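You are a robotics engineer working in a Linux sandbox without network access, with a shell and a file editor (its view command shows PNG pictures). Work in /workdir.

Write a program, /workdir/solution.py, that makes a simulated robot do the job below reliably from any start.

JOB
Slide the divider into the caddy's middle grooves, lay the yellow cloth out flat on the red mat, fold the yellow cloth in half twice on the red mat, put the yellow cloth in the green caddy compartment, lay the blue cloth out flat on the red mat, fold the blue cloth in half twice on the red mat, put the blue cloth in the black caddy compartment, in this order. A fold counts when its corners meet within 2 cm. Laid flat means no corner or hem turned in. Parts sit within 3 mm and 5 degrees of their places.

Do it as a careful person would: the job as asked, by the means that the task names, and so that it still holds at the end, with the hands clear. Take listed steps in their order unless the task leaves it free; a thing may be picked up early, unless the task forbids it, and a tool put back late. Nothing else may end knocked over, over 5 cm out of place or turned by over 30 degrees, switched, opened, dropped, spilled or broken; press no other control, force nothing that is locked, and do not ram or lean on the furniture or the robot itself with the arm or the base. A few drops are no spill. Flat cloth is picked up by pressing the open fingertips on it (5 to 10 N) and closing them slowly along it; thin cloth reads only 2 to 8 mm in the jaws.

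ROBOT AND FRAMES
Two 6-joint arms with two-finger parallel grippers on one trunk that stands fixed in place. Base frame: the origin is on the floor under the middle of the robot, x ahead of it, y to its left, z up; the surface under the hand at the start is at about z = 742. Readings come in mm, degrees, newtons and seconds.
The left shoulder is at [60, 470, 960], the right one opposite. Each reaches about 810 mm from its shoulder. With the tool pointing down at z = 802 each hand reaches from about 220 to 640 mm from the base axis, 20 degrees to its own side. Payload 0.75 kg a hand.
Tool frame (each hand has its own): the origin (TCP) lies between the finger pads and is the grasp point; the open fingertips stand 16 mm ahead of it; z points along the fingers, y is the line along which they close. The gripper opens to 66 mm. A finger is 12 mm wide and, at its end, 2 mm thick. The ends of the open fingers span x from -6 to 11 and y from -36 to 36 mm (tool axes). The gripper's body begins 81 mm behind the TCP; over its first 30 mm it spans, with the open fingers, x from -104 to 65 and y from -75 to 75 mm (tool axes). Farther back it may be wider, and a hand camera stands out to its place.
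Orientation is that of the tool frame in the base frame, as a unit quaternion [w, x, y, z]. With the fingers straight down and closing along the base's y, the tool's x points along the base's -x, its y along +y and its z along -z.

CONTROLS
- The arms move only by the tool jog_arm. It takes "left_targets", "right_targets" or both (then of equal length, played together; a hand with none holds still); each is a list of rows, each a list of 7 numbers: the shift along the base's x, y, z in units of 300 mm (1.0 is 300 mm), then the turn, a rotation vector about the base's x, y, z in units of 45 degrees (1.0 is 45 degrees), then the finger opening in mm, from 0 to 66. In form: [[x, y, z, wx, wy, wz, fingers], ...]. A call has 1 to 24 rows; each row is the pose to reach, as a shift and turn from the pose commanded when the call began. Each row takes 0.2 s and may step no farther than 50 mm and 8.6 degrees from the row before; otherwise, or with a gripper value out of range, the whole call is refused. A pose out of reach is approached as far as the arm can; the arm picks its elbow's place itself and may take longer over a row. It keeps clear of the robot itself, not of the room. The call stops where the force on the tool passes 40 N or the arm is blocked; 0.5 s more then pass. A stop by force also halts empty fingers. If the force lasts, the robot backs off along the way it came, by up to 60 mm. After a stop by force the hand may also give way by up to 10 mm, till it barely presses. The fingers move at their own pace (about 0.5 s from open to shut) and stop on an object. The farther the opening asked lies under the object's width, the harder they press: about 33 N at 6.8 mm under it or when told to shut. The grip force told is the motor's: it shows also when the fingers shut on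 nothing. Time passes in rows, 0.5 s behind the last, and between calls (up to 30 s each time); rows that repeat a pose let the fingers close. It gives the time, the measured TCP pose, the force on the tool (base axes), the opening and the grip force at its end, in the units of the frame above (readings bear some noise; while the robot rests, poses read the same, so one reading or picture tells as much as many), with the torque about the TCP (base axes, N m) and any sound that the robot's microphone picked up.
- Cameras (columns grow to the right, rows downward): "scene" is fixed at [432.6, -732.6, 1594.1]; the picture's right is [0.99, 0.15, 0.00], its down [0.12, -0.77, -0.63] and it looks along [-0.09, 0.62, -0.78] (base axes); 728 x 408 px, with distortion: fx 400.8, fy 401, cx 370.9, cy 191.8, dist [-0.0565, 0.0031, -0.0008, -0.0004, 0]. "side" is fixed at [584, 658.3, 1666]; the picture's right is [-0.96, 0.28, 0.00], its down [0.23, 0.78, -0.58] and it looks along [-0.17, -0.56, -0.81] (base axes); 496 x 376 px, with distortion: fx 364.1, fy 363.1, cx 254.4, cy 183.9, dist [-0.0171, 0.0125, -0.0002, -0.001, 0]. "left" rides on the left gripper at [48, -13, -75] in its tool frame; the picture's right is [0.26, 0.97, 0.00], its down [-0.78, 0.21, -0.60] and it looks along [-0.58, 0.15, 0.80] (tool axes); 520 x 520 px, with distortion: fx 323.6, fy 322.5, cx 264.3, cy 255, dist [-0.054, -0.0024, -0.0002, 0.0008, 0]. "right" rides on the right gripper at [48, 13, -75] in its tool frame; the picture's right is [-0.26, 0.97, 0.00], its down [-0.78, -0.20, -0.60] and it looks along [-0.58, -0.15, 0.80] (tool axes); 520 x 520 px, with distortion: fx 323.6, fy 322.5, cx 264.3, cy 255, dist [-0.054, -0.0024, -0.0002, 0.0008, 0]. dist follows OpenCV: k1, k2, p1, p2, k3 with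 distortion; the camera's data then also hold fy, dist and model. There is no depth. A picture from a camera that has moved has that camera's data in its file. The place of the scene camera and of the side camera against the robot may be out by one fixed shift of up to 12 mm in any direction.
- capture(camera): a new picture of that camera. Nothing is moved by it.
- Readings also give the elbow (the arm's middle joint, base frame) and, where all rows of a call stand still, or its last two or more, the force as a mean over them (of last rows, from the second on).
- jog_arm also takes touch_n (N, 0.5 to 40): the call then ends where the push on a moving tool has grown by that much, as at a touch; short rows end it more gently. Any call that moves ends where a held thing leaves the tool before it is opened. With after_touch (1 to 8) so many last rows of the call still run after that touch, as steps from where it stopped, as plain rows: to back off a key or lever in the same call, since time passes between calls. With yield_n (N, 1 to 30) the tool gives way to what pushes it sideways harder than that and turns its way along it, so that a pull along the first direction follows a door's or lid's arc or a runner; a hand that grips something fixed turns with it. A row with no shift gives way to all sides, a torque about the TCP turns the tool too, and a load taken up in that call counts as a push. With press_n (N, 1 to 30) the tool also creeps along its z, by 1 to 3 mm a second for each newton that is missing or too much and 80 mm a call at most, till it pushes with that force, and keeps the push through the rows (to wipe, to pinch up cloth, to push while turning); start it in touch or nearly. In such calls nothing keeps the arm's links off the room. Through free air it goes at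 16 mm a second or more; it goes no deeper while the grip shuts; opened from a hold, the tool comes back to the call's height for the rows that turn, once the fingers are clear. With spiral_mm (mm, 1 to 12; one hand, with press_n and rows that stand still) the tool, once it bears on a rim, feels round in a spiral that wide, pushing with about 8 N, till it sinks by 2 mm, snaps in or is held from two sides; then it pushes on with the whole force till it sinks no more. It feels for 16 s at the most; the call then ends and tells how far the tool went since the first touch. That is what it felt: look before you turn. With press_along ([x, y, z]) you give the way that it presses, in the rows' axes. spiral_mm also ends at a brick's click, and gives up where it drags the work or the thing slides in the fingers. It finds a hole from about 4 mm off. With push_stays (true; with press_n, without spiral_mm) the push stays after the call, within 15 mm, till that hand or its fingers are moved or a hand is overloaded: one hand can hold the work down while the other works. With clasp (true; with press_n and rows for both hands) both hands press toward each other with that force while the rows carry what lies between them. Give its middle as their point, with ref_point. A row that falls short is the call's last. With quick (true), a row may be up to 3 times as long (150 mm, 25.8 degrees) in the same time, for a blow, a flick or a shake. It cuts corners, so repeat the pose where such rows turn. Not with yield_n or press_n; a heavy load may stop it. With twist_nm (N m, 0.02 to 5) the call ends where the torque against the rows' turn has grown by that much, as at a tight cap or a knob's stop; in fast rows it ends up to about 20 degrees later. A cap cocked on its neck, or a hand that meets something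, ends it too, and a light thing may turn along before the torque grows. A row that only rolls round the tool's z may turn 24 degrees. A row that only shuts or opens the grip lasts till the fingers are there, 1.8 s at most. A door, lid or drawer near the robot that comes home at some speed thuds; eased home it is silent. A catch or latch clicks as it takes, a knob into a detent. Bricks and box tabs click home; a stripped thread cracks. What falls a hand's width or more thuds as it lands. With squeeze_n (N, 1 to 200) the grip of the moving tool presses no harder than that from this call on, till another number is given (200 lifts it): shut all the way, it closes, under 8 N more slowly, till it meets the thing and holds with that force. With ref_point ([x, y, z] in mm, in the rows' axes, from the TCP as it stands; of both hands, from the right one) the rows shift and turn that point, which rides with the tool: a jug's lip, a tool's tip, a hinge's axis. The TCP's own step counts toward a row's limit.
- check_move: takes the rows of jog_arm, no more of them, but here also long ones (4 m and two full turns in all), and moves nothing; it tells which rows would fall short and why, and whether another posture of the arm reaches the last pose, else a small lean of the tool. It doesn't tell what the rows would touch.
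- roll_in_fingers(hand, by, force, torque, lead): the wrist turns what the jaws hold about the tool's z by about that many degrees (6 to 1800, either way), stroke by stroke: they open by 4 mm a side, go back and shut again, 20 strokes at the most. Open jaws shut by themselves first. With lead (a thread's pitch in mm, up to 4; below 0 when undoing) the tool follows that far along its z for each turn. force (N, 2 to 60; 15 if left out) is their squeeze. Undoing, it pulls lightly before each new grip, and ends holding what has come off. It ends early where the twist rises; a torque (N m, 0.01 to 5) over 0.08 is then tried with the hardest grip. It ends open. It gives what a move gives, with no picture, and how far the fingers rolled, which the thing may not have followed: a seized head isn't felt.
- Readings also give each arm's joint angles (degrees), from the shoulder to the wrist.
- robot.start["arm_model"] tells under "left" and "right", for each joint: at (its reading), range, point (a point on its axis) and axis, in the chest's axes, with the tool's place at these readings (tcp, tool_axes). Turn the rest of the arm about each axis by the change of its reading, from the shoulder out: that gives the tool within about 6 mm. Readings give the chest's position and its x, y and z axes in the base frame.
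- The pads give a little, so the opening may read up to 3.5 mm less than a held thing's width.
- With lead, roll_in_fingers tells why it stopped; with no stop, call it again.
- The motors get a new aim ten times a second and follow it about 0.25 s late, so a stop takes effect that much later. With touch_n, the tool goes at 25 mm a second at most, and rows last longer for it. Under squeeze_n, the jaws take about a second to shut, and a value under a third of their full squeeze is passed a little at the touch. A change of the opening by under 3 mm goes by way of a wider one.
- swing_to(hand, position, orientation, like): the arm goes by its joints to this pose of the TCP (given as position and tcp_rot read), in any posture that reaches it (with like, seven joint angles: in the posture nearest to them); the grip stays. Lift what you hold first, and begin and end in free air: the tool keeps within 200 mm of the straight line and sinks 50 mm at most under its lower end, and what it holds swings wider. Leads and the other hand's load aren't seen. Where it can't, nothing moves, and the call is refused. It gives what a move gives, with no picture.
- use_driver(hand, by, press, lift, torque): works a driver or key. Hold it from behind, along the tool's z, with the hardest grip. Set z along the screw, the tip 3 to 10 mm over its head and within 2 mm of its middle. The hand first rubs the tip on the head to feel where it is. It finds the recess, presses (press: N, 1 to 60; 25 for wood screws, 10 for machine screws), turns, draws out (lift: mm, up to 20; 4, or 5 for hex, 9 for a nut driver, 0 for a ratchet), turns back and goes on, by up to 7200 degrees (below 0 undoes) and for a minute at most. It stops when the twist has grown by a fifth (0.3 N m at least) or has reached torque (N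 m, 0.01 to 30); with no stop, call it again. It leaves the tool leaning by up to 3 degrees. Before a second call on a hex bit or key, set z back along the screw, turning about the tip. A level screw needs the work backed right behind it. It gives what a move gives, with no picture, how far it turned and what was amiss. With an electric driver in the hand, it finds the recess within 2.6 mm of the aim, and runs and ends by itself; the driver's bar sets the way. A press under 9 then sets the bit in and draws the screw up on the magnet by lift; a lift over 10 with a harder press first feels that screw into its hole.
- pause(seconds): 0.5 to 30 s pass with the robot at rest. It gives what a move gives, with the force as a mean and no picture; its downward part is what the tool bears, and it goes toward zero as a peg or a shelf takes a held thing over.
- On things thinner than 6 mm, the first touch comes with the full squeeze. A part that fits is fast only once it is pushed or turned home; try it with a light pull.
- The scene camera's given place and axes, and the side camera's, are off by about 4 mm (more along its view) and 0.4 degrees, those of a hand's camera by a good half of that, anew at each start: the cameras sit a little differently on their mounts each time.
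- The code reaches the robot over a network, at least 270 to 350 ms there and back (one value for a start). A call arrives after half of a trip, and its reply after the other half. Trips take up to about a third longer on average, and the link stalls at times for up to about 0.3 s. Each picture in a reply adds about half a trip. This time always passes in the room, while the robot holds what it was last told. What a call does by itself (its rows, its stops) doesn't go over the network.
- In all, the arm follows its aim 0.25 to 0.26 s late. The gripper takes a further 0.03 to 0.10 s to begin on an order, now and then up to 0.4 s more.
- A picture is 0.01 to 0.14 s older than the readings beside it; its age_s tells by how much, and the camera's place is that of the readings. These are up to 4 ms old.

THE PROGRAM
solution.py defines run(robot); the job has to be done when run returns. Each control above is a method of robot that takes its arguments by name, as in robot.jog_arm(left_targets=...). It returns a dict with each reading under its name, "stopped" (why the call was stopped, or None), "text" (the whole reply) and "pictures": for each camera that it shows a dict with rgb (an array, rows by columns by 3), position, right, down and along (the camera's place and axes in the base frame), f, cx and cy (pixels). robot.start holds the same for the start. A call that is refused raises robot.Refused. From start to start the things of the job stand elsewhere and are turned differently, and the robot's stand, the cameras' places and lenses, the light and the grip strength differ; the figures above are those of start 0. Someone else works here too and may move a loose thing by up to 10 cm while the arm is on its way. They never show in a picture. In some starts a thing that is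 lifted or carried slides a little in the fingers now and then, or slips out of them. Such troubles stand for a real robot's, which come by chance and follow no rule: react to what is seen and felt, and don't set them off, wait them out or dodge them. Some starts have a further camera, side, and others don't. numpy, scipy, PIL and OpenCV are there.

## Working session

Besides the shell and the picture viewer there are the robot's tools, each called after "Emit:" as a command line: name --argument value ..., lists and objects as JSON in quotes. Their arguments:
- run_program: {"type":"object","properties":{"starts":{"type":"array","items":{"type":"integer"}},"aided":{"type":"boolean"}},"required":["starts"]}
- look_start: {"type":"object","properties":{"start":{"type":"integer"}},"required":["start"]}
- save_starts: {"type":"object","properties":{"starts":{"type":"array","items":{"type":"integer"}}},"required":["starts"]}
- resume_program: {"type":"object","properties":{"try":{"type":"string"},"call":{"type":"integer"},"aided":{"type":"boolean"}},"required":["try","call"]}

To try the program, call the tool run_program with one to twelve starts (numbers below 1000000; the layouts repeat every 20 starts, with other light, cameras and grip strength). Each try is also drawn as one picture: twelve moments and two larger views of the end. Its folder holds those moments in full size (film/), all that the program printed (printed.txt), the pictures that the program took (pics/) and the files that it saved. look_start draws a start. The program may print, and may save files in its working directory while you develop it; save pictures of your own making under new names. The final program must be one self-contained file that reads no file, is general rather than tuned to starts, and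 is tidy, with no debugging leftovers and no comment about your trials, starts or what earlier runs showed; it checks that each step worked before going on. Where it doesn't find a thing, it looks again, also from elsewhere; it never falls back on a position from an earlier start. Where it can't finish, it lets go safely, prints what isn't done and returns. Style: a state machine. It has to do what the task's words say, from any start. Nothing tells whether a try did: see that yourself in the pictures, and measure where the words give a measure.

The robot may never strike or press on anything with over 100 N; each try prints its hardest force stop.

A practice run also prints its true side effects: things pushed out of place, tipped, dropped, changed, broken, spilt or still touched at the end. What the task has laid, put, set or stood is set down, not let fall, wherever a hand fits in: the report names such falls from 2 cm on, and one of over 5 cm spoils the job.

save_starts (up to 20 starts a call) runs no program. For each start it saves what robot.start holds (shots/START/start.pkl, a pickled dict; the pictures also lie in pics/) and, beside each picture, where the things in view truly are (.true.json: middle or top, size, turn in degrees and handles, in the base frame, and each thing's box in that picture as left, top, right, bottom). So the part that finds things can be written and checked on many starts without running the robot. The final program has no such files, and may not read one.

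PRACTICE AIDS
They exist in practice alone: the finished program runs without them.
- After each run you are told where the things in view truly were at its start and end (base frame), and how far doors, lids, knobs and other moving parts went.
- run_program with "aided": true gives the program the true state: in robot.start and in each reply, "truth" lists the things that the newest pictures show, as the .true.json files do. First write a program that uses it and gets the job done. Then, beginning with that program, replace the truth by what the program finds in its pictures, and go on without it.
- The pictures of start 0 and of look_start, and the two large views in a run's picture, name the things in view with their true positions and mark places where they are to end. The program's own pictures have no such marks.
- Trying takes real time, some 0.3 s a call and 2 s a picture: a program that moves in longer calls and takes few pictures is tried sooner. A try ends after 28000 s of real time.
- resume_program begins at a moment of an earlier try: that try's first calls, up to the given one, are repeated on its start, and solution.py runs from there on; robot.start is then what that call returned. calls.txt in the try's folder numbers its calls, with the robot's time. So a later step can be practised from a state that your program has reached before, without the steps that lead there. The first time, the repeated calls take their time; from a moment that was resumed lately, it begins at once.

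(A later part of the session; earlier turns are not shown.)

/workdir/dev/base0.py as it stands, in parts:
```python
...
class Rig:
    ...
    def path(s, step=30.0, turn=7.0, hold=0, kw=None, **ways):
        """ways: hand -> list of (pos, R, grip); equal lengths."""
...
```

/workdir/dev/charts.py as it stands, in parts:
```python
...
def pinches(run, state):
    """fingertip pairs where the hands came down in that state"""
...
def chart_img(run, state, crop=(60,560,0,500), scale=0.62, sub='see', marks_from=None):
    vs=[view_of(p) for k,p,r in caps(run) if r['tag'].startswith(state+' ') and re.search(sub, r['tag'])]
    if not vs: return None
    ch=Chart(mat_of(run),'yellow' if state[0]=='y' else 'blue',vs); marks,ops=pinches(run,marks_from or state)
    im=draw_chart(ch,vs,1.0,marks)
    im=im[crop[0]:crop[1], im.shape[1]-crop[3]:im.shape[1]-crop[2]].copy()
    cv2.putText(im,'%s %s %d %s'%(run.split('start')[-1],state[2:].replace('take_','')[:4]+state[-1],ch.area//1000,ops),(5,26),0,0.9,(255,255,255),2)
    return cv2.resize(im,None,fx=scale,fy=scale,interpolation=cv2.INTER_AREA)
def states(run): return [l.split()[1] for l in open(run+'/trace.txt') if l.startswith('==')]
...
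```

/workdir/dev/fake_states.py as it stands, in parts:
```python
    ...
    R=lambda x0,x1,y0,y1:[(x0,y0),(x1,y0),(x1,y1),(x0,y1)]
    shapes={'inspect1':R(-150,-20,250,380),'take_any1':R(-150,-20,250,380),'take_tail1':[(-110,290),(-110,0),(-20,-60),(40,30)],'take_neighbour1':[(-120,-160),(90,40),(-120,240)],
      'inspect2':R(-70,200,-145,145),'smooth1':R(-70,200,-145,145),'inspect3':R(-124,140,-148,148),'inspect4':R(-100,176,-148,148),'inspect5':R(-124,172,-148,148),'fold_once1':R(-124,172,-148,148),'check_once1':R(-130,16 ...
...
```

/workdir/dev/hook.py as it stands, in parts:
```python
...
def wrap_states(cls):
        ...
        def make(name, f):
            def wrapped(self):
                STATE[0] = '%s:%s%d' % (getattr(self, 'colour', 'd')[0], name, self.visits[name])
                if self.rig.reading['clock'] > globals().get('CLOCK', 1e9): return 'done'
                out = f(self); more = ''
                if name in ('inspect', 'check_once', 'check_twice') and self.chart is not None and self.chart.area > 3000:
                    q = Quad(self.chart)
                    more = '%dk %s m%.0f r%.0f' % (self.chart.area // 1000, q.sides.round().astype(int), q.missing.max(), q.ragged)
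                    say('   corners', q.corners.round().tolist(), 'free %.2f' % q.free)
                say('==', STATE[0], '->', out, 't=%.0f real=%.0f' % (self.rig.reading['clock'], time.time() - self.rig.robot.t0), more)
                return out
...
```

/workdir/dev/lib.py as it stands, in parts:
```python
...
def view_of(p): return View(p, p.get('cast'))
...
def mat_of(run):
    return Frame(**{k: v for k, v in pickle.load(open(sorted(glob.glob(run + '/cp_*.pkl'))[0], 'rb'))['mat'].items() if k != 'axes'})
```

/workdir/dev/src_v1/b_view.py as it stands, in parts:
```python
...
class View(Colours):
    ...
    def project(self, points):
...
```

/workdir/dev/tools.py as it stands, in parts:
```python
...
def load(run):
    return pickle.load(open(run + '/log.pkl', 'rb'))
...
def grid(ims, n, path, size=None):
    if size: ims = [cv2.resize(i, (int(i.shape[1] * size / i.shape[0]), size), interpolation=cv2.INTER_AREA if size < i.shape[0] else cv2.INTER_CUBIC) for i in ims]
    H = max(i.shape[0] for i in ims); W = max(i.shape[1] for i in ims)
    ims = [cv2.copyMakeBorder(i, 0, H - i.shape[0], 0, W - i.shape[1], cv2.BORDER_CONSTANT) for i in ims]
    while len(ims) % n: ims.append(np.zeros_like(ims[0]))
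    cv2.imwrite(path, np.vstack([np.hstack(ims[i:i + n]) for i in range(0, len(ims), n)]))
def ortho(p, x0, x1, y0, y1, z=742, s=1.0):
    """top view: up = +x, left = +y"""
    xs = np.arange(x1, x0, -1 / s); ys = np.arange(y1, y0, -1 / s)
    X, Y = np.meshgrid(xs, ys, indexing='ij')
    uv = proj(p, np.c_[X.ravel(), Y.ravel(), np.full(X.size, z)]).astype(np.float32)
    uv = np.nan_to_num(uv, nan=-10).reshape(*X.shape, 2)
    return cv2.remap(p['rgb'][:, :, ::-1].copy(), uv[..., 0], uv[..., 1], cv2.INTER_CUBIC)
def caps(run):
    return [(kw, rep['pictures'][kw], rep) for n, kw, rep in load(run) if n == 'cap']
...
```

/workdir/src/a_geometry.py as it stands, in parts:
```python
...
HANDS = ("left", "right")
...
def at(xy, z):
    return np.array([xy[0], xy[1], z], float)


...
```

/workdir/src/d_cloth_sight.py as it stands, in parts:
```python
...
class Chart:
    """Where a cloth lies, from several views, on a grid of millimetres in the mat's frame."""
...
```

View /workdir/pics/o.png

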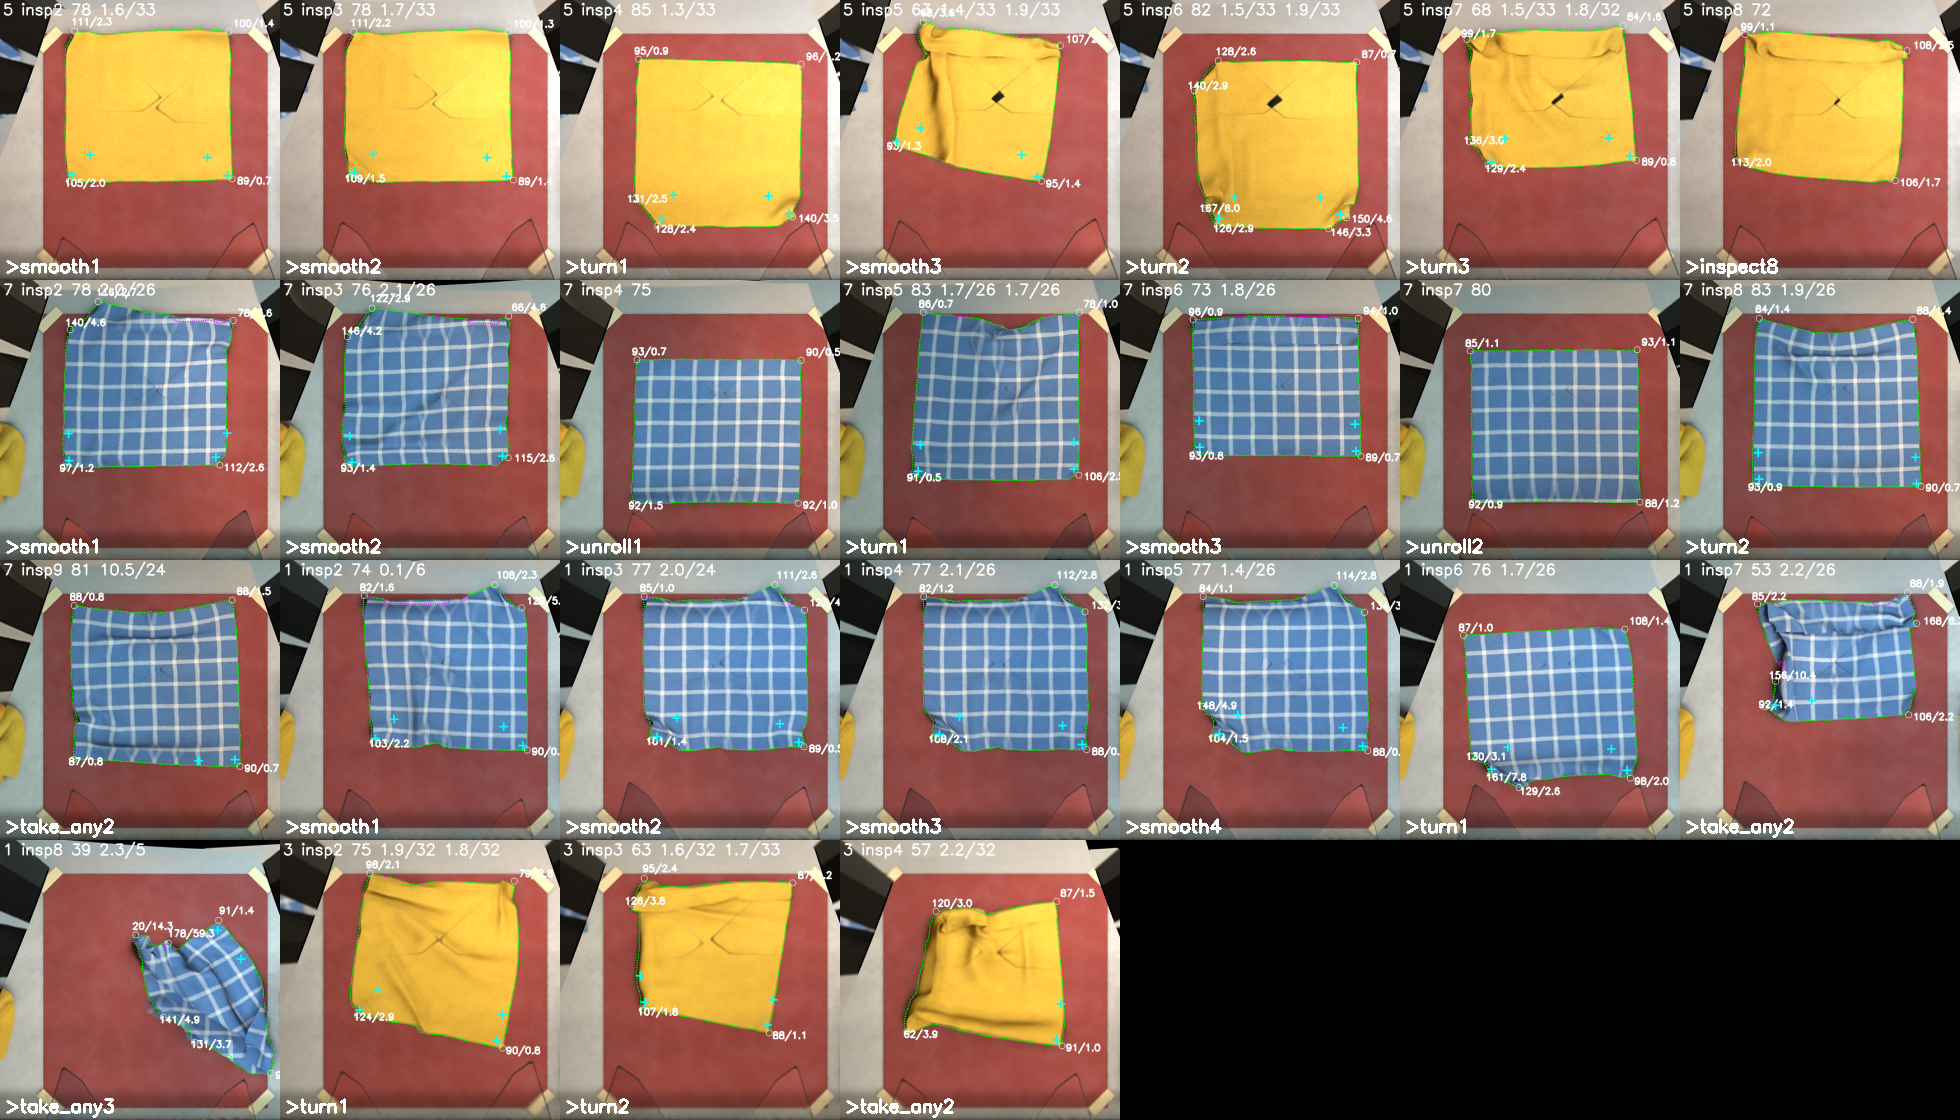

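```bash
cd /workdir && sed -n '/inspect2 ->/,$p' runs/011_start0/trace.txt | cut -c1-215 | grep -v "touch_down" | head -60
```

```text
== y:inspect2 -> take_any t=125 real=579 64k [225 217 245 357] m45 r40
#63 y:take_any2 take t=129.9 n8   | r tip[338.7 -34.5 886. ] aim[342.3 -34.  867.7] yaw76 lean[ 2. -1.] F[1. 1. 2.] o65.9 g0
#67 y:take_any2 take.pinch t=138.2 n8   | r tip[362.  -40.2 743. ] aim[351.2 -36.8 744.3] yaw75 lean[0. 1.] F[-1. -5.  8.] o2.5 g33
== y:take_any2 -> draw_out t=138 real=607 
#68 y:draw_out2 park t=142.1 n13   | l tip[ 346.8  401.9 1044. ] aim[ 348.3  401.8 1033.9] yaw-46 lean[0. 2.] F[ 5. -2.  2.] o65.5 g0
#69 y:draw_out2  t=147.7 n24  REACH | r tip[ 507.   128.4 1105.8] aim[ 520.6  120.7 1129.2] yaw75 lean[38. 54.] F[-6. -6. -2.] o2.5 g33
#70 y:draw_out2  t=149.1 n24  REACH | r tip[ 508.6  129.8 1092.6] aim[465.   48.6 994.9] yaw75 lean[38. 53.] F[-1. -1. -3.] o2.5 g33
#71 y:draw_out2  t=150.2 n24  REACH | r tip[ 507.1  125.6 1111.2] aim[465.   48.6 994.9] yaw75 lean[38. 53.] F[-4. -6. -1.] o2.5 g33
#72 y:draw_out2  t=151.2 n24  REACH | r tip[ 507.1  125.6 1110.4] aim[465.   48.6 994.9] yaw75 lean[38. 53.] F[-4. -5. -1.] o2.5 g33
#73 y:draw_out2  t=152.4 n24  REACH | r tip[ 507.2  125.6 1110.5] aim[465.   48.6 994.9] yaw75 lean[38. 53.] F[-4. -4.  0.] o2.5 g33
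#74 y:draw_out2  t=153.5 n24  REACH | r tip[ 508.   126.  1103.8] aim[465.   48.6 994.9] yaw75 lean[38. 53.] F[ 1.  2. -0.] o2.5 g33
   MOVE y:draw_out2  out of reach
#75 y:draw_out2 start_again.let_go.let_go t=156.2 n16  REACH | r tip[506.  118.5 885.3] aim[484.6  92.8 795.1] yaw74 lean[38. 53.] F[ 2. -0.  3.] o2.5 g32
#76 y:draw_out2 start_again.let_go.let_go t=160.0 n9   | r tip[484.7  82.3 772.3] aim[484.6  92.8 795.1] yaw74 lean[38. 51.] F[ 6.  8. -6.] o66.0 g0
== y:draw_out2 -> inspect t=160 real=727 
#77 y:inspect3 see t=161.9 n12  REACH | l tip[ 362.9  382.5 1039.7] aim[ 462.7  243.1 1024.9] yaw-58 lean[-0.  2.] F[-5.  0. -3.] o65.5 g0 | r tip[476.   53.5 811.1] aim[ 463.6 -166.9 1024.7] yaw83 lean[32. 45.] F[ 
#78 y:inspect3 see t=163.0 n11  REACH | l tip[ 369.2  373.7 1038.1] aim[ 462.7  243.1 1024.9] yaw-62 lean[-0.  2.] F[-5.  1. -3.] o65.5 g0 | r tip[476.   51.7 812.5] aim[ 463.6 -166.9 1024.7] yaw83 lean[31. 45.] F[ 
#79 y:inspect3 see t=164.5 n10  REACH | l tip[ 374.9  362.2 1039.8] aim[ 462.7  243.1 1024.9] yaw-66 lean[0. 2.] F[-5.  2. -3.] o65.5 g0 | r tip[476.3  48.3 813.5] aim[ 463.6 -166.9 1024.7] yaw84 lean[31. 44.] F[ 3.
#80 y:inspect3 see t=165.6 n10  REACH | l tip[ 379.2  357.3 1037. ] aim[ 462.7  243.1 1024.9] yaw-69 lean[0. 2.] F[-5.  2. -3.] o65.5 g0 | r tip[475.7  47.4 813.6] aim[ 463.6 -166.9 1024.7] yaw84 lean[31. 44.] F[ 3.
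   MOVE y:inspect3 see out of reach
   corners [[472.0, 210.0], [417.0, 58.0], [477.0, 59.0], [572.0, 134.0]] free 0.92
== y:inspect3 -> take_any t=166 real=743 14k [161  60 121 125] m25 r29
#83 y:take_any3 take t=169.8 n7   | l tip[544.  167.8 863.5] aim[543.2 161.9 867.9] yaw-108 lean[-1. -0.] F[-10.   6.  -1.] o65.5 g0
#89 y:take_any3 take.pinch t=189.6 n8   | l tip[547.1 155.3 746.7] aim[545.4 159.4 746.3] yaw-108 lean[ 0. -0.] F[-5.  4.  9.] o6.6 g10
#90 y:take_any3 take.pinch t=191.3 n3   | l tip[548.1 154.6 746.7] aim[547.1 155.3 746.7] yaw-108 lean[ 1. -0.] F[0. 0. 8.] o5.1 g23
== y:take_any3 -> draw_out t=191 real=809 
#91 y:draw_out3  t=197.2 n24   | l tip[ 458.4  -86.5 1077.7] aim[ 460.2  -80.2 1099.6] yaw-130 lean[ 27. -36.] F[-2.  4. -4.] o4.9 g21
#92 y:draw_out3  t=202.0 n19   | l tip[288.5 322.8 766.5] aim[290.8 320.5 748.9] yaw-109 lean[ 2. -1.] F[ 2. -3. -4.] o4.6 g20
== y:draw_out3 -> take_tail t=202 real=938 
#93 y:take_tail2 see t=204.8 n9   | r tip[ 453.9  -27.  1003.5] aim[ 453.3  -21.9 1009.8] yaw90 lean[12. 17.] F[ -8. -10.  -4.] o66.0 g0
#97 y:take_tail2 start_again.let_go.let_go t=210.0 n6   | l tip[283.  327.3 820. ] aim[286.2 324.2 820.9] yaw-109 lean[ 1. -0.] F[-0.  1. -4.] o66.0 g0
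== y:take_tail2 -> inspect t=210 real=1005 
#98 y:inspect4 see t=212.2 n7  REACH | l tip[437.6 250.8 991.3] aim[ 462.7  243.1 1024.9] yaw-124 lean[ 0. -0.] F[-6.  2. -2.] o66.0 g0 | r tip[ 460.5 -133.2 1012.3] aim[ 463.7 -166.9 1024.8] yaw119 lean[1. 5.] F[-2
#99 y:inspect4 see t=213.5 n2   | l tip[ 464.4  242.  1026.1] aim[ 462.7  243.1 1024.9] yaw-127 lean[-0. -0.] F[-7.  4. -2.] o66.0 g0 | r tip[ 463.5 -166.1 1025.2] aim[ 463.7 -166.9 1024.8] yaw128 lean[-2.  2.] F[-0
#104 y:inspect4 see t=219.1 n6   | l tip[ 232.2  333.3 1031.5] aim[ 220.9  335.6 1024.9] yaw-90 lean[1. 0.] F[ 4. -1.  2.] o66.0 g0
   corners [[245.0, 343.0], [145.0, 154.0], [285.0, 229.0], [337.0, 324.0]] free 0.92
== y:inspect4 -> take_any t=219 real=1030 14k [214 158 108  94] m69 r22
#108 y:take_any4 take t=225.2 n14   | l tip[223.1 298.7 870.2] aim[228.6 290.1 867.9] yaw4 lean[0. 1.] F[1. 1. 2.] o66.0 g0
#112 y:take_any4 take.pinch t=230.8 n8  REACH | l tip[227.  292.3 749.7] aim[226.7 292.7 750.2] yaw4 lean[-0.  0.] F[-2.  1.  3.] o66.0 g0
#113 y:take_any4 take.pinch t=236.7 n3  REACH | l tip[226.7 292.3 748.5] aim[227.  292.3 749.7] yaw4 lean[-0.  0.] F[0. 1. 2.] o3.2 g33
== y:take_any4 -> draw_out t=237 real=1090 
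#114 y:draw_out4 park t=238.3 n13  REACH | r tip[ 460.6 -173.3 1028.5] aim[ 348.3 -401.8 1033.7] yaw125 lean[-1.  2.] F[11.  9.  4.] o66.0 g0
#115 y:draw_out4 park t=240.4 n12  REACH | r tip[ 409.9 -278.4 1038.1] aim[ 348.3 -401.8 1033.7] yaw90 lean[-1.  2.] F[7. 4. 3.] o66.0 g0
#116 y:draw_out4 park t=242.1 n7  REACH | r tip[ 382.5 -335.4 1034.4] aim[ 348.3 -401.8 1033.7] yaw69 lean[-1.  3.] F[6. 3. 1.] o66.0 g0
#117 y:draw_out4 park t=243.6 n4  REACH | r tip[ 368.1 -362.6 1034.4] aim[ 348.3 -401.8 1033.7] yaw59 lean[-1.  3.] F[5. 2. 2.] o66.0 g0
   MOVE y:draw_out4 park out of reach
#118 y:draw_out4  t=249.3 n24   | l tip[ 471.6 -105.  1116.6] aim[ 465.5 -104.1 1127.7] yaw-3 lean[ 33. -45.] F[-7. 10. -4.] o3.2 g33
#119 y:draw_out4  t=254.8 n23   | l tip[281.8 315.3 759.1] aim[287.6 317.4 748.9] yaw17 lean[ 1. -1.] F[ 3. -2. -4.] o2.8 g33
== y:draw_out4 -> take_tail t=255 real=1189 
#120 y:take_tail3 see t=257.3 n8  REACH | r tip[ 445.9  -48.8 1006.6] aim[ 453.3  -21.9 1009.8] yaw88 lean[11. 16.] F[-8. -8. -4.] o66.0 g0
#124 y:take_tail3 start_again.let_go.let_go t=262.5 n6   | l tip[277.4 319.  815.8] aim[280.1 317.1 820.9] yaw17 lean[-0. -0.] F[-1.  0. -3.] o66.1 g0
== y:take_tail3 -> inspect t=262 real=1224 
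#125 y:inspect5 see t=267.7 n21   | l tip[ 464.1  239.8 1023.7] aim[ 462.7  243.1 1024.9] yaw-126 lean[-3.  0.] F[-7.  3. -3.] o66.1 g0 | r tip[ 462.4 -162.2 1025.4] aim[ 463.7 -166.9 1024.8] yaw127 lean[-2.  2.] F[
#130 y:inspect5 see t=274.0 n6   | l tip[ 294.8  344.2 1031.9] aim[ 286.5  345.6 1024.9] yaw-91 lean[1. 1.] F[ 3. -2.  2.] o66.1 g0
   corners [[256.0, 306.0], [234.0, 200.0], [403.0, 259.0], [356.0, 362.0]] free 0.94
== y:inspect5 -> take_any t=274 real=1249 15k [108 179 113 115] m24 r12
#134 y:take_any5 take t=278.6 n5   | l tip[307.  329.  871.2] aim[311.8 325.9 867.9] yaw-55 lean[0. 0.] F[1. 1. 2.] o66.1 g0
#138 y:take_any5 take.pinch t=286.7 n8   | l tip[316.9 331.7 744.9] aim[316.3 330.7 744.5] yaw-54 lean[-0. -0.] F[-2. -0.  9.] o7.6 g25
== y:take_any5 -> draw_out t=287 real=1289 
#139 y:draw_out5 park t=288.9 n13  REACH | r tip[ 443.9 -213.7 1021.2] aim[ 348.3 -401.8 1033.7] yaw111 lean[-3.  1.] F[9. 6. 4.] o66.0 g0
```

```bash
cd /workdir/dev && python3 - <<'EOF'
import sys; sys.path.insert(0,'/workdir/dev')
from charts import *
ims=[]
for k in [0,2,4,8,9]:
    run='/workdir/runs/011_start%d'%k; sts=states(run)
    for i,st in enumerate(sts[5:],5):
        if re.search('inspect|tail|neigh',st):
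            nxt=sts[i+1] if i+1<len(sts) and 'inspect' in st else st
            im=chart_img(run,st,scale=0.42,marks_from=nxt,crop=(60,560,20,620))
            if im is not None: ims.append(im)
grid(ims[:40],8,'/workdir/pics/o.png')
EOF
```

```text
(no output)
```

View /workdir/pics/o.png

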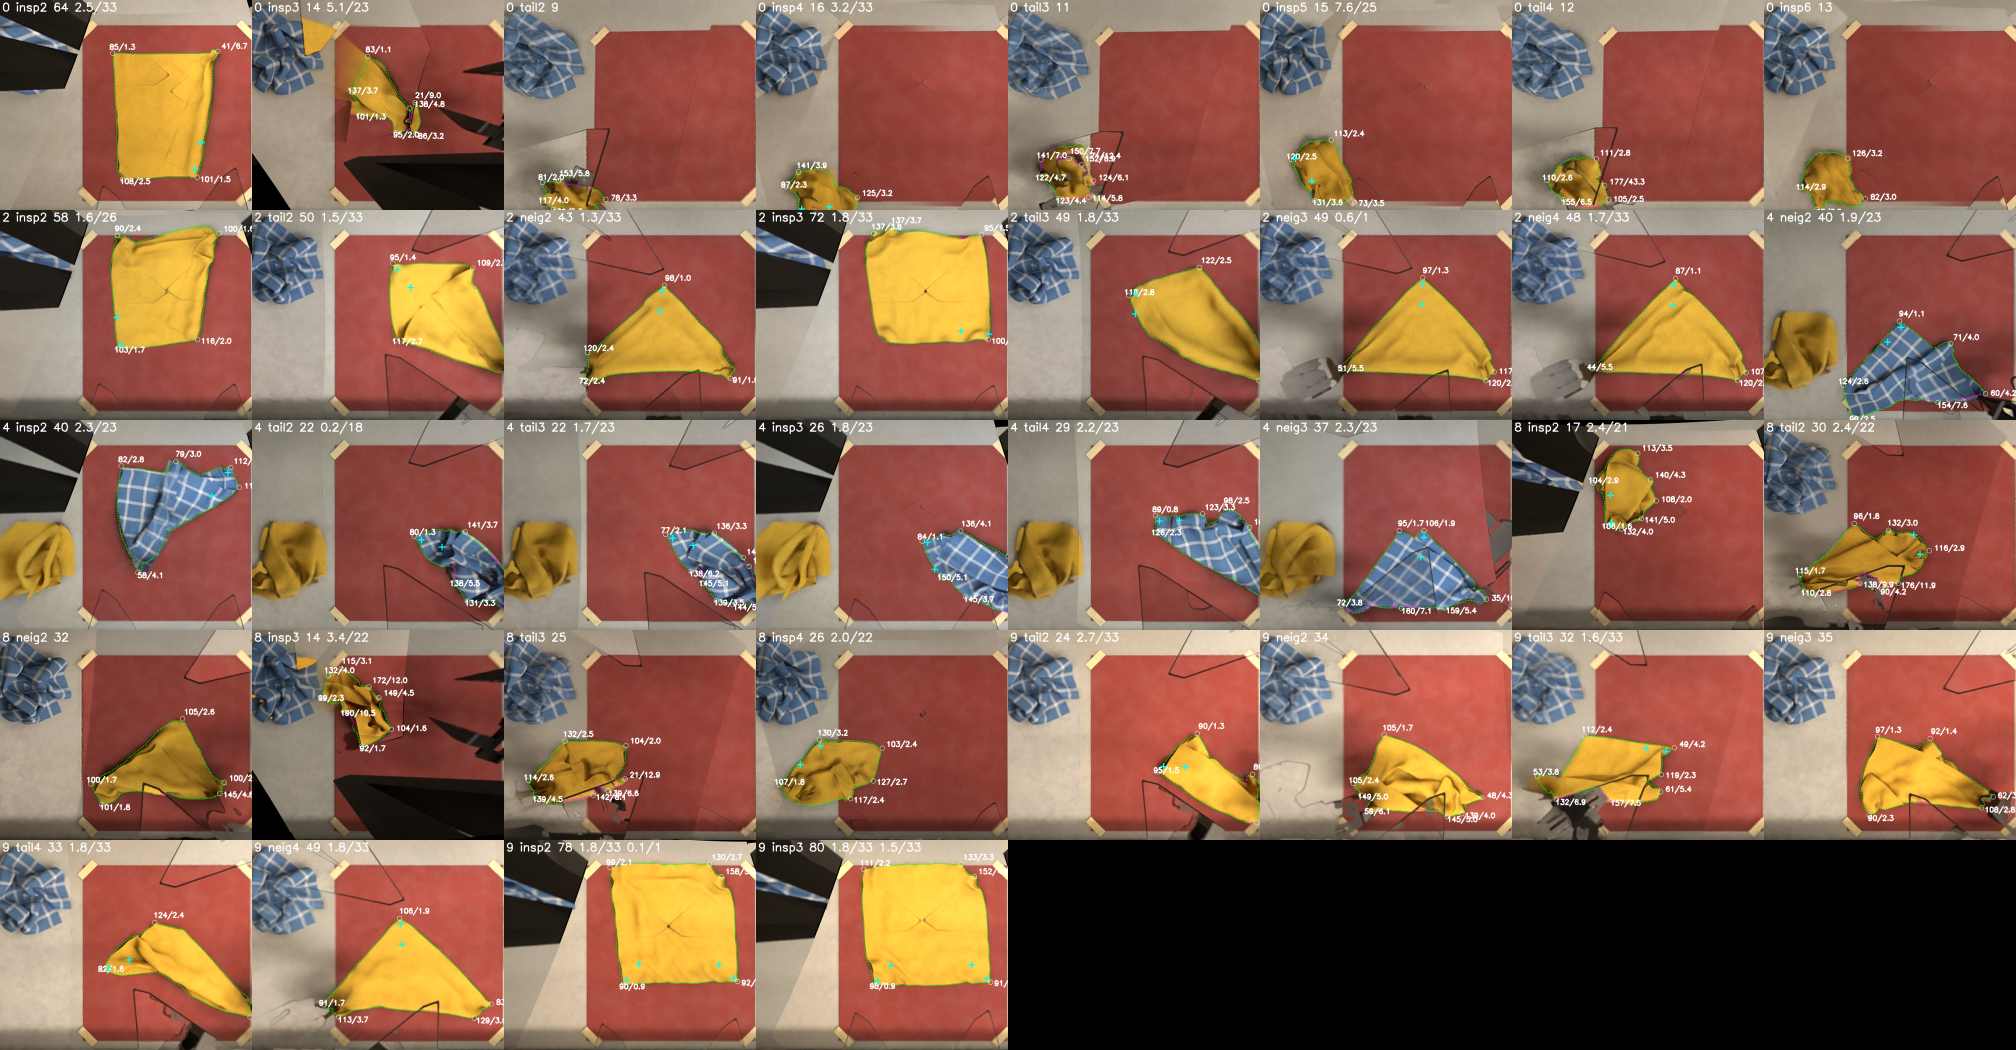

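```bash
cd /workdir/dev && python3 - <<'EOF'
import sys; sys.path.insert(0,'/workdir/dev')
from lib import *
L=load('/workdir/runs/011_start0')
for n,kw,r in L:
    if n=='jog_arm' and r['n'] in (63,67,69,70,71,75,76,77,80,93,98,99,114,115,116,117,120):
        print(r['n'], r['right_joint angles'], r['right_elbow'], re.findall(r'[^.;]*out of reach[^.]*\.',r['text'])[:1])
st=pickle.load(open('/workdir/shots/0/start.pkl','rb'))
print(st['arm_model']['right'])
print(L[0][2]['text'])
for n,kw,r in L:
    if n=='jog_arm' and r['n'] in (69,114): print(r['text'][:900])
EOF
grep -c REACH /workdir/runs/011_start*/trace.txt
```

```text
63 [59.0, 37.8, 0.0, 63.3, -0.6, 77.9, -16.4] [179.6, -270.3, 1160.2] []
67 [55.5, 50.3, 0.0, 68.9, 1.9, 59.2, -19.4] [211.2, -248.8, 1104.9] []
69 [53.4, 53.1, 0.0, 16.5, 2.2, 43.9, -21.2] [224.8, -248.6, 1092.6] ['6]\nright hand out of reach, approached as far as the arm can: row 24 (row 24: the arm is stretched; short by 5.']
70 [53.3, 52.7, 0.0, 19.3, 2.2, 42.2, -21.2] [226.8, -249.6, 1094.3] ['3]\nright hand out of reach, approached as far as the arm can: row 1 (row 1: the arm is stretched; short by 15.']
71 [53.3, 53.0, 0.0, 15.5, 2.1, 45.0, -21.1] [225.6, -249.7, 1094.0] ['0]\nright hand out of reach, approached as far as the arm can: row 1 (row 1: the arm is stretched; short by 21.']
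75 [52.9, 52.2, 0.0, 60.8, 18.1, 1.1, -36.9] [225.3, -251.2, 1098.8] ["8]\nright hand out of reach, approached as far as the arm can: row 8 (row 8: the arm can't take that pose from this posture; short by 27."]
76 [52.6, 57.7, 0.0, 73.7, 0.6, -14.4, -19.7] [233.6, -242.3, 1069.9] []
77 [51.2, 47.3, 0.0, 80.0, -46.5, -2.5, 17.8] [223.3, -268.2, 1120.2] ["2]\nright hand out of reach, approached as far as the arm can: row 2 (row 2: the arm can't take that pose from this posture; short by 7."]
80 [50.7, 46.1, 0.0, 80.9, -71.3, -2.3, 41.3] [225.4, -270.6, 1124.2] ["2]\nright hand out of reach, approached as far as the arm can: row 1 (row 1: the arm can't take that pose from this posture; short by 28."]
93 [48.0, 36.5, 0.0, 45.8, -175.5, -76.3, 138.2] [209.7, -303.2, 1164.9] []
98 [39.9, 33.6, 0.0, 46.6, -175.4, -94.9, 101.1] [224.7, -332.8, 1176.1] ['1]\nright hand out of reach, approached as far as the arm can: row 6 (row 6: joint 4 at its end (1 is at the shoulder); short by 9.']
99 [36.8, 33.3, 0.0, 44.5, -175.3, -101.5, 90.3] [233.0, -339.6, 1180.3] []
114 [36.4, 30.9, 0.0, 48.1, -175.3, -99.9, 92.3] [223.0, -349.0, 1186.6] ['6]\nright hand out of reach, approached as far as the arm can: row 2 (row 2: joint 4 at its end (1 is at the shoulder); short by 10.']
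115 [28.7, 7.9, 0.0, 81.2, -175.4, -89.9, 119.2] [150.1, -420.7, 1247.3] ['3]\nright hand out of reach, approached as far as the arm can: row 6 (row 6: joint 4 at its end (1 is at the shoulder); short by 10.']
116 [22.7, -1.9, 0.0, 94.0, -175.4, -86.8, 133.8] [107.2, -452.1, 1260.7] ['7]\nright hand out of reach, approached as far as the arm can: row 4 (row 4: joint 4 at its end (1 is at the shoulder); short by 10.']
117 [19.1, -6.2, 0.0, 99.0, -175.2, -86.3, 140.4] [82.8, -461.7, 1265.1] ['1]\nright hand out of reach, approached as far as the arm can: row 3 (row 3: joint 4 at its end (1 is at the shoulder); short by 21.']
120 [47.2, 31.4, 0.0, 53.6, -175.4, -74.9, 139.2] [198.9, -318.0, 1184.9] ['9]\nright hand out of reach, approached as far as the arm can: row 8 (row 8: joint 4 at its end (1 is at the shoulder); short by 23.']
{'at': [61.54, 23.82, 0.0, 77.5, 0.05, 79.97, 61.13], 'range': [[-175.0, 175.0], [-104.0, 70.0], [0.0, 0.0], [2.0, 178.0], [-175.0, 175.0], [-105.0, 126.0], [-175.0, 175.0]], 'point': [[60.0, -470.0, -48.0], [60.0, -470.0, 0.0], [60.0, -470.0, 0.0], [143.7, -315.6, 250.4], [237.1, -143.2, 211.2], [283.9, -57.0, 191.6], [282.7, -59.0, 86.8]], 'axis': [[0.0, 0.0, 1.0], [-0.8792, 0.4765, 0.0], [0.0, 0.0, 0.0], [-0.8792, 0.4765, 0.0], [0.4672, 0.8621, -0.1962], [-0.8791, 0.4766, 0.0008], [-0.0114, -0.0193, -0.9997]], 'slides': [False, False, False, False, False, False, False], 'tcp': [281.7, -60.8, -8.1], 'tool_axes': [[-0.9999, -0.0061, 0.0107], [-0.0063, 0.9998, -0.0192], [-0.0106, -0.0193, -0.9998]]}
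clock: 1.9
left_position: [306.1, 206.6, 922.0]
left_tcp_rot: [0.005, 0.296, 0.955, -0.005]
left_contact_force: [0.8, -0.3, 2.1]
left_ft_torque: [0.06, -0.04, 0.05]
left_opening: 65.8
left_gripper_force: 0.1
left_joint angles: [46.8, 5.5, 0.0, 110.4, 0.3, 63.3, 12.3]
left_elbow: [123.9, 406.9, 1253.0]
right_position: [303.6, -129.0, 913.2]
right_tcp_rot: [-0.009, -0.299, 0.954, 0.003]
right_contact_force: [4.5, 7.4, -0.8]
right_ft_torque: [-0.08, 0.0, 0.0]
right_opening: 65.9
right_gripper_force: 0.0
right_joint angles: [54.0, 17.1, 0.0, 95.7, 1.0, 67.9, 18.9]
right_elbow: [145.5, -355.0, 1231.4]
left joints allow a turn about the tool's z of: [180.0, -160.0]
right joints allow a turn about the tool's z of: [150.0, -190.0]
chest position: [0.0, -0.0, 960.0]
chest axes: [[1.0, 0.0, 0.0], [0.0, 1.0, 0.0], [0.0, 0.0, 1.0]]
clock: 147.7
left_position: [346.1, 414.8, 1057.6]
left_tcp_rot: [-0.015, 0.414, 0.91, 0.024]
left_contact_force: [4.4, -1.8, 1.7]
left_ft_torque: [0.01, 0.07, -0.04]
left_opening: 65.5
left_gripper_force: 0.2
left_joint angles: [13.1, -12.1, 0.0, 103.8, -3.1, 89.5, -35.8]
left_elbow: [54.8, 470.2, 1265.2]
right_position: [497.1, 127.2, 1118.6]
right_tcp_rot: [0.522, -0.503, 0.667, 0.171]
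right_contact_force: [-5.5, -6.2, -2.3]
right_ft_torque: [0.03, -0.04, 0.09]
right_opening: 2.5
right_gripper_force: 32.8
right_joint angles: [53.4, 53.1, 0.0, 16.5, 2.2, 43.9, -21.2]
right_elbow: [224.8, -248.6, 1092.6]
right hand out of reach, approached as far as the arm can: row 24 (row 24: the arm is stretched; short by 5.0 mm and 8.0 degrees)
right joints allow a turn about the tool's z of: [190.0, -150.0]
chest position: [0.0, -0.0, 960.0]
chest axes: [[1.0, 0.0, 0.0], [0.0, 1.0, 0.0], [0.0, 0.0,
clock: 238.3
left_position: [226.0, 308.1, 763.8]
left_tcp_rot: [-0.004, 0.001, 1.0, 0.008]
left_contact_force: [0.6, 0.3, 2.5]
left_ft_torque: [-0.02, 0.04, -0.04]
left_opening: 3.2
left_gripper_force: 33.1
left_joint angles: [44.6, 12.1, 0.0, 145.5, -0.8, 23.4, 45.1]
left_elbow: [145.0, 384.5, 1239.8]
right_position: [455.6, -158.4, 1045.3]
right_tcp_rot: [-0.027, 0.886, -0.462, -0.032]
right_contact_force: [10.6, 8.7, 3.8]
right_ft_torque: [-0.09, 0.05, 0.05]
right_opening: 66.0
right_gripper_force: 0.0
right_joint angles: [36.4, 30.9, 0.0, 48.1, -175.3, -99.9, 92.3]
right_elbow: [223.0, -349.0, 1186.6]
right hand out of reach, approached as far as the arm can: row 2 (row 2: joint 4 at its end (1 is at the shoulder); short by 10.0 mm and 4.0 degrees)
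right joints allow a turn about the tool's z of: [80.0, -260.0]
chest position: [0.0, -0.0, 960.0]
chest axes: [[1.0, 0.0, 0.0], [0.0, 1
/workdir/runs/011_start0/trace.txt:26
/workdir/runs/011_start1/trace.txt:0
/workdir/runs/011_start10/trace.txt:0
/workdir/runs/011_start11/trace.txt:1
/workdir/runs/011_start2/trace.txt:0
/workdir/runs/011_start3/trace.txt:0
/workdir/runs/011_start4/trace.txt:0
/workdir/runs/011_start5/trace.txt:0
/workdir/runs/011_start6/trace.txt:0
/workdir/runs/011_start7/trace.txt:0
/workdir/runs/011_start8/trace.txt:29
/workdir/runs/011_start9/trace.txt:0
```

```bash
cd /workdir/dev && python3 - <<'EOF'
import sys; sys.path.insert(0,'/workdir/dev')
from charts import *
ims=[]
for k in [0,5,8,9,1,4]:
    run='/workdir/runs/011_start%d'%k; sts=states(run)
    vs=[view_of(p) for c,p,r in caps(run) if 'take_any1' in r['tag']]
    ch=Chart(mat_of(run),sts[0][0]=='y' and 'yellow' or 'blue',vs); marks,ops=pinches(run,sts[1])
    p=[p for c,p,r in caps(run) if 'inspect1' in r['tag'] and c=='left'][-1]
    v=view_of(p); im=p['rgb'][:,:,::-1].copy()
    for m in marks: cv2.drawMarker(im,tuple(v.project(at(m,746))[0].astype(int).tolist()),(0,0,255),0,8,1)
    c=v.project(at(ch.middle,750))[0]
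    im=cv2.resize(cv2.getRectSubPix(im,(260,260),tuple(map(float,c))),(520,520),interpolation=cv2.INTER_CUBIC)
    cv2.putText(im,'%d %s'%(k,ops),(5,26),0,0.9,(0,255,0),2); ims.append(im)
grid(ims,3,'/workdir/pics/o.png')
EOF
```

```text
(no output)
```

View /workdir/pics/o.png

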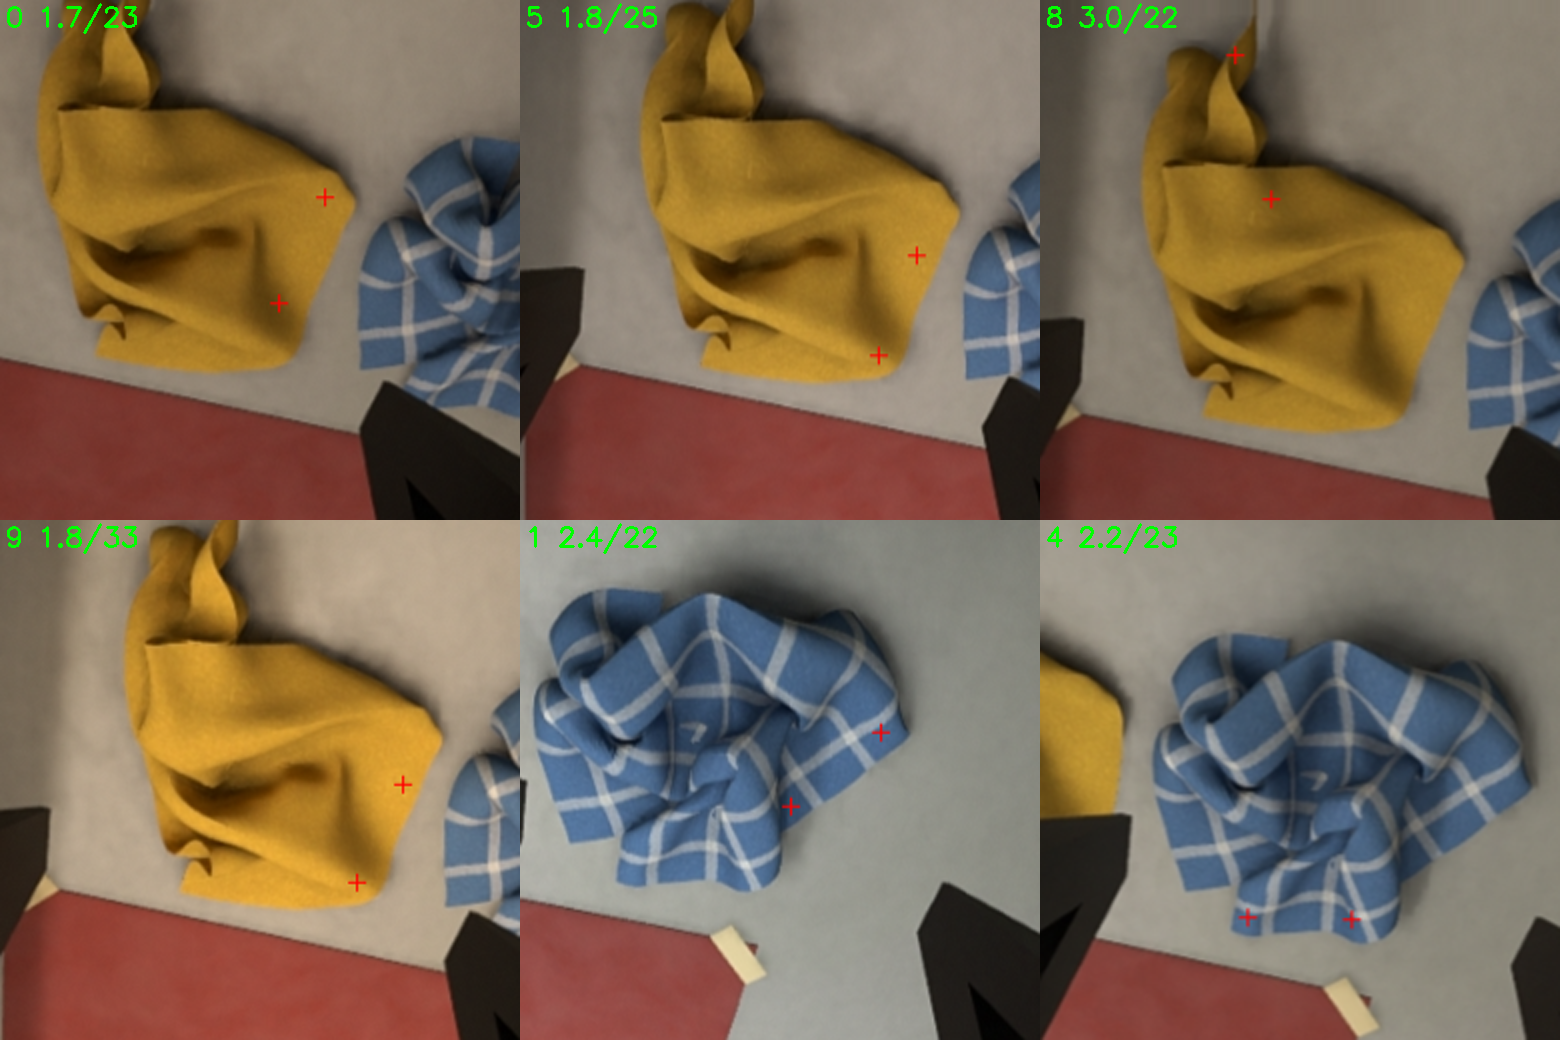

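```bash
cd /workdir/dev && python3 - <<'EOF'
import sys; sys.path.insert(0,'/workdir/dev')
from lib import *
ims=[]
for k in [6,11,10]:
    run='/workdir/runs/011_start%d'%k
    for c,p,r in caps(run):
        if ('check_once' in r['tag']) and c in HANDS:
            im=ortho(p,260,620,-190,170,745,1.8)
            g=im.astype(np.float32); hp=g-cv2.GaussianBlur(g,(0,0),8)
            im=np.clip(g*0.8+hp*3,0,255).astype(np.uint8)
            cv2.putText(im,'%d %s'%(k,c),(5,26),0,0.9,(0,255,0),2); ims.append(im)
grid([ims[i] for i in (0,2,4,1,3,5)],3,'/workdir/pics/o.png')
EOF
```

```text
(no output)
```

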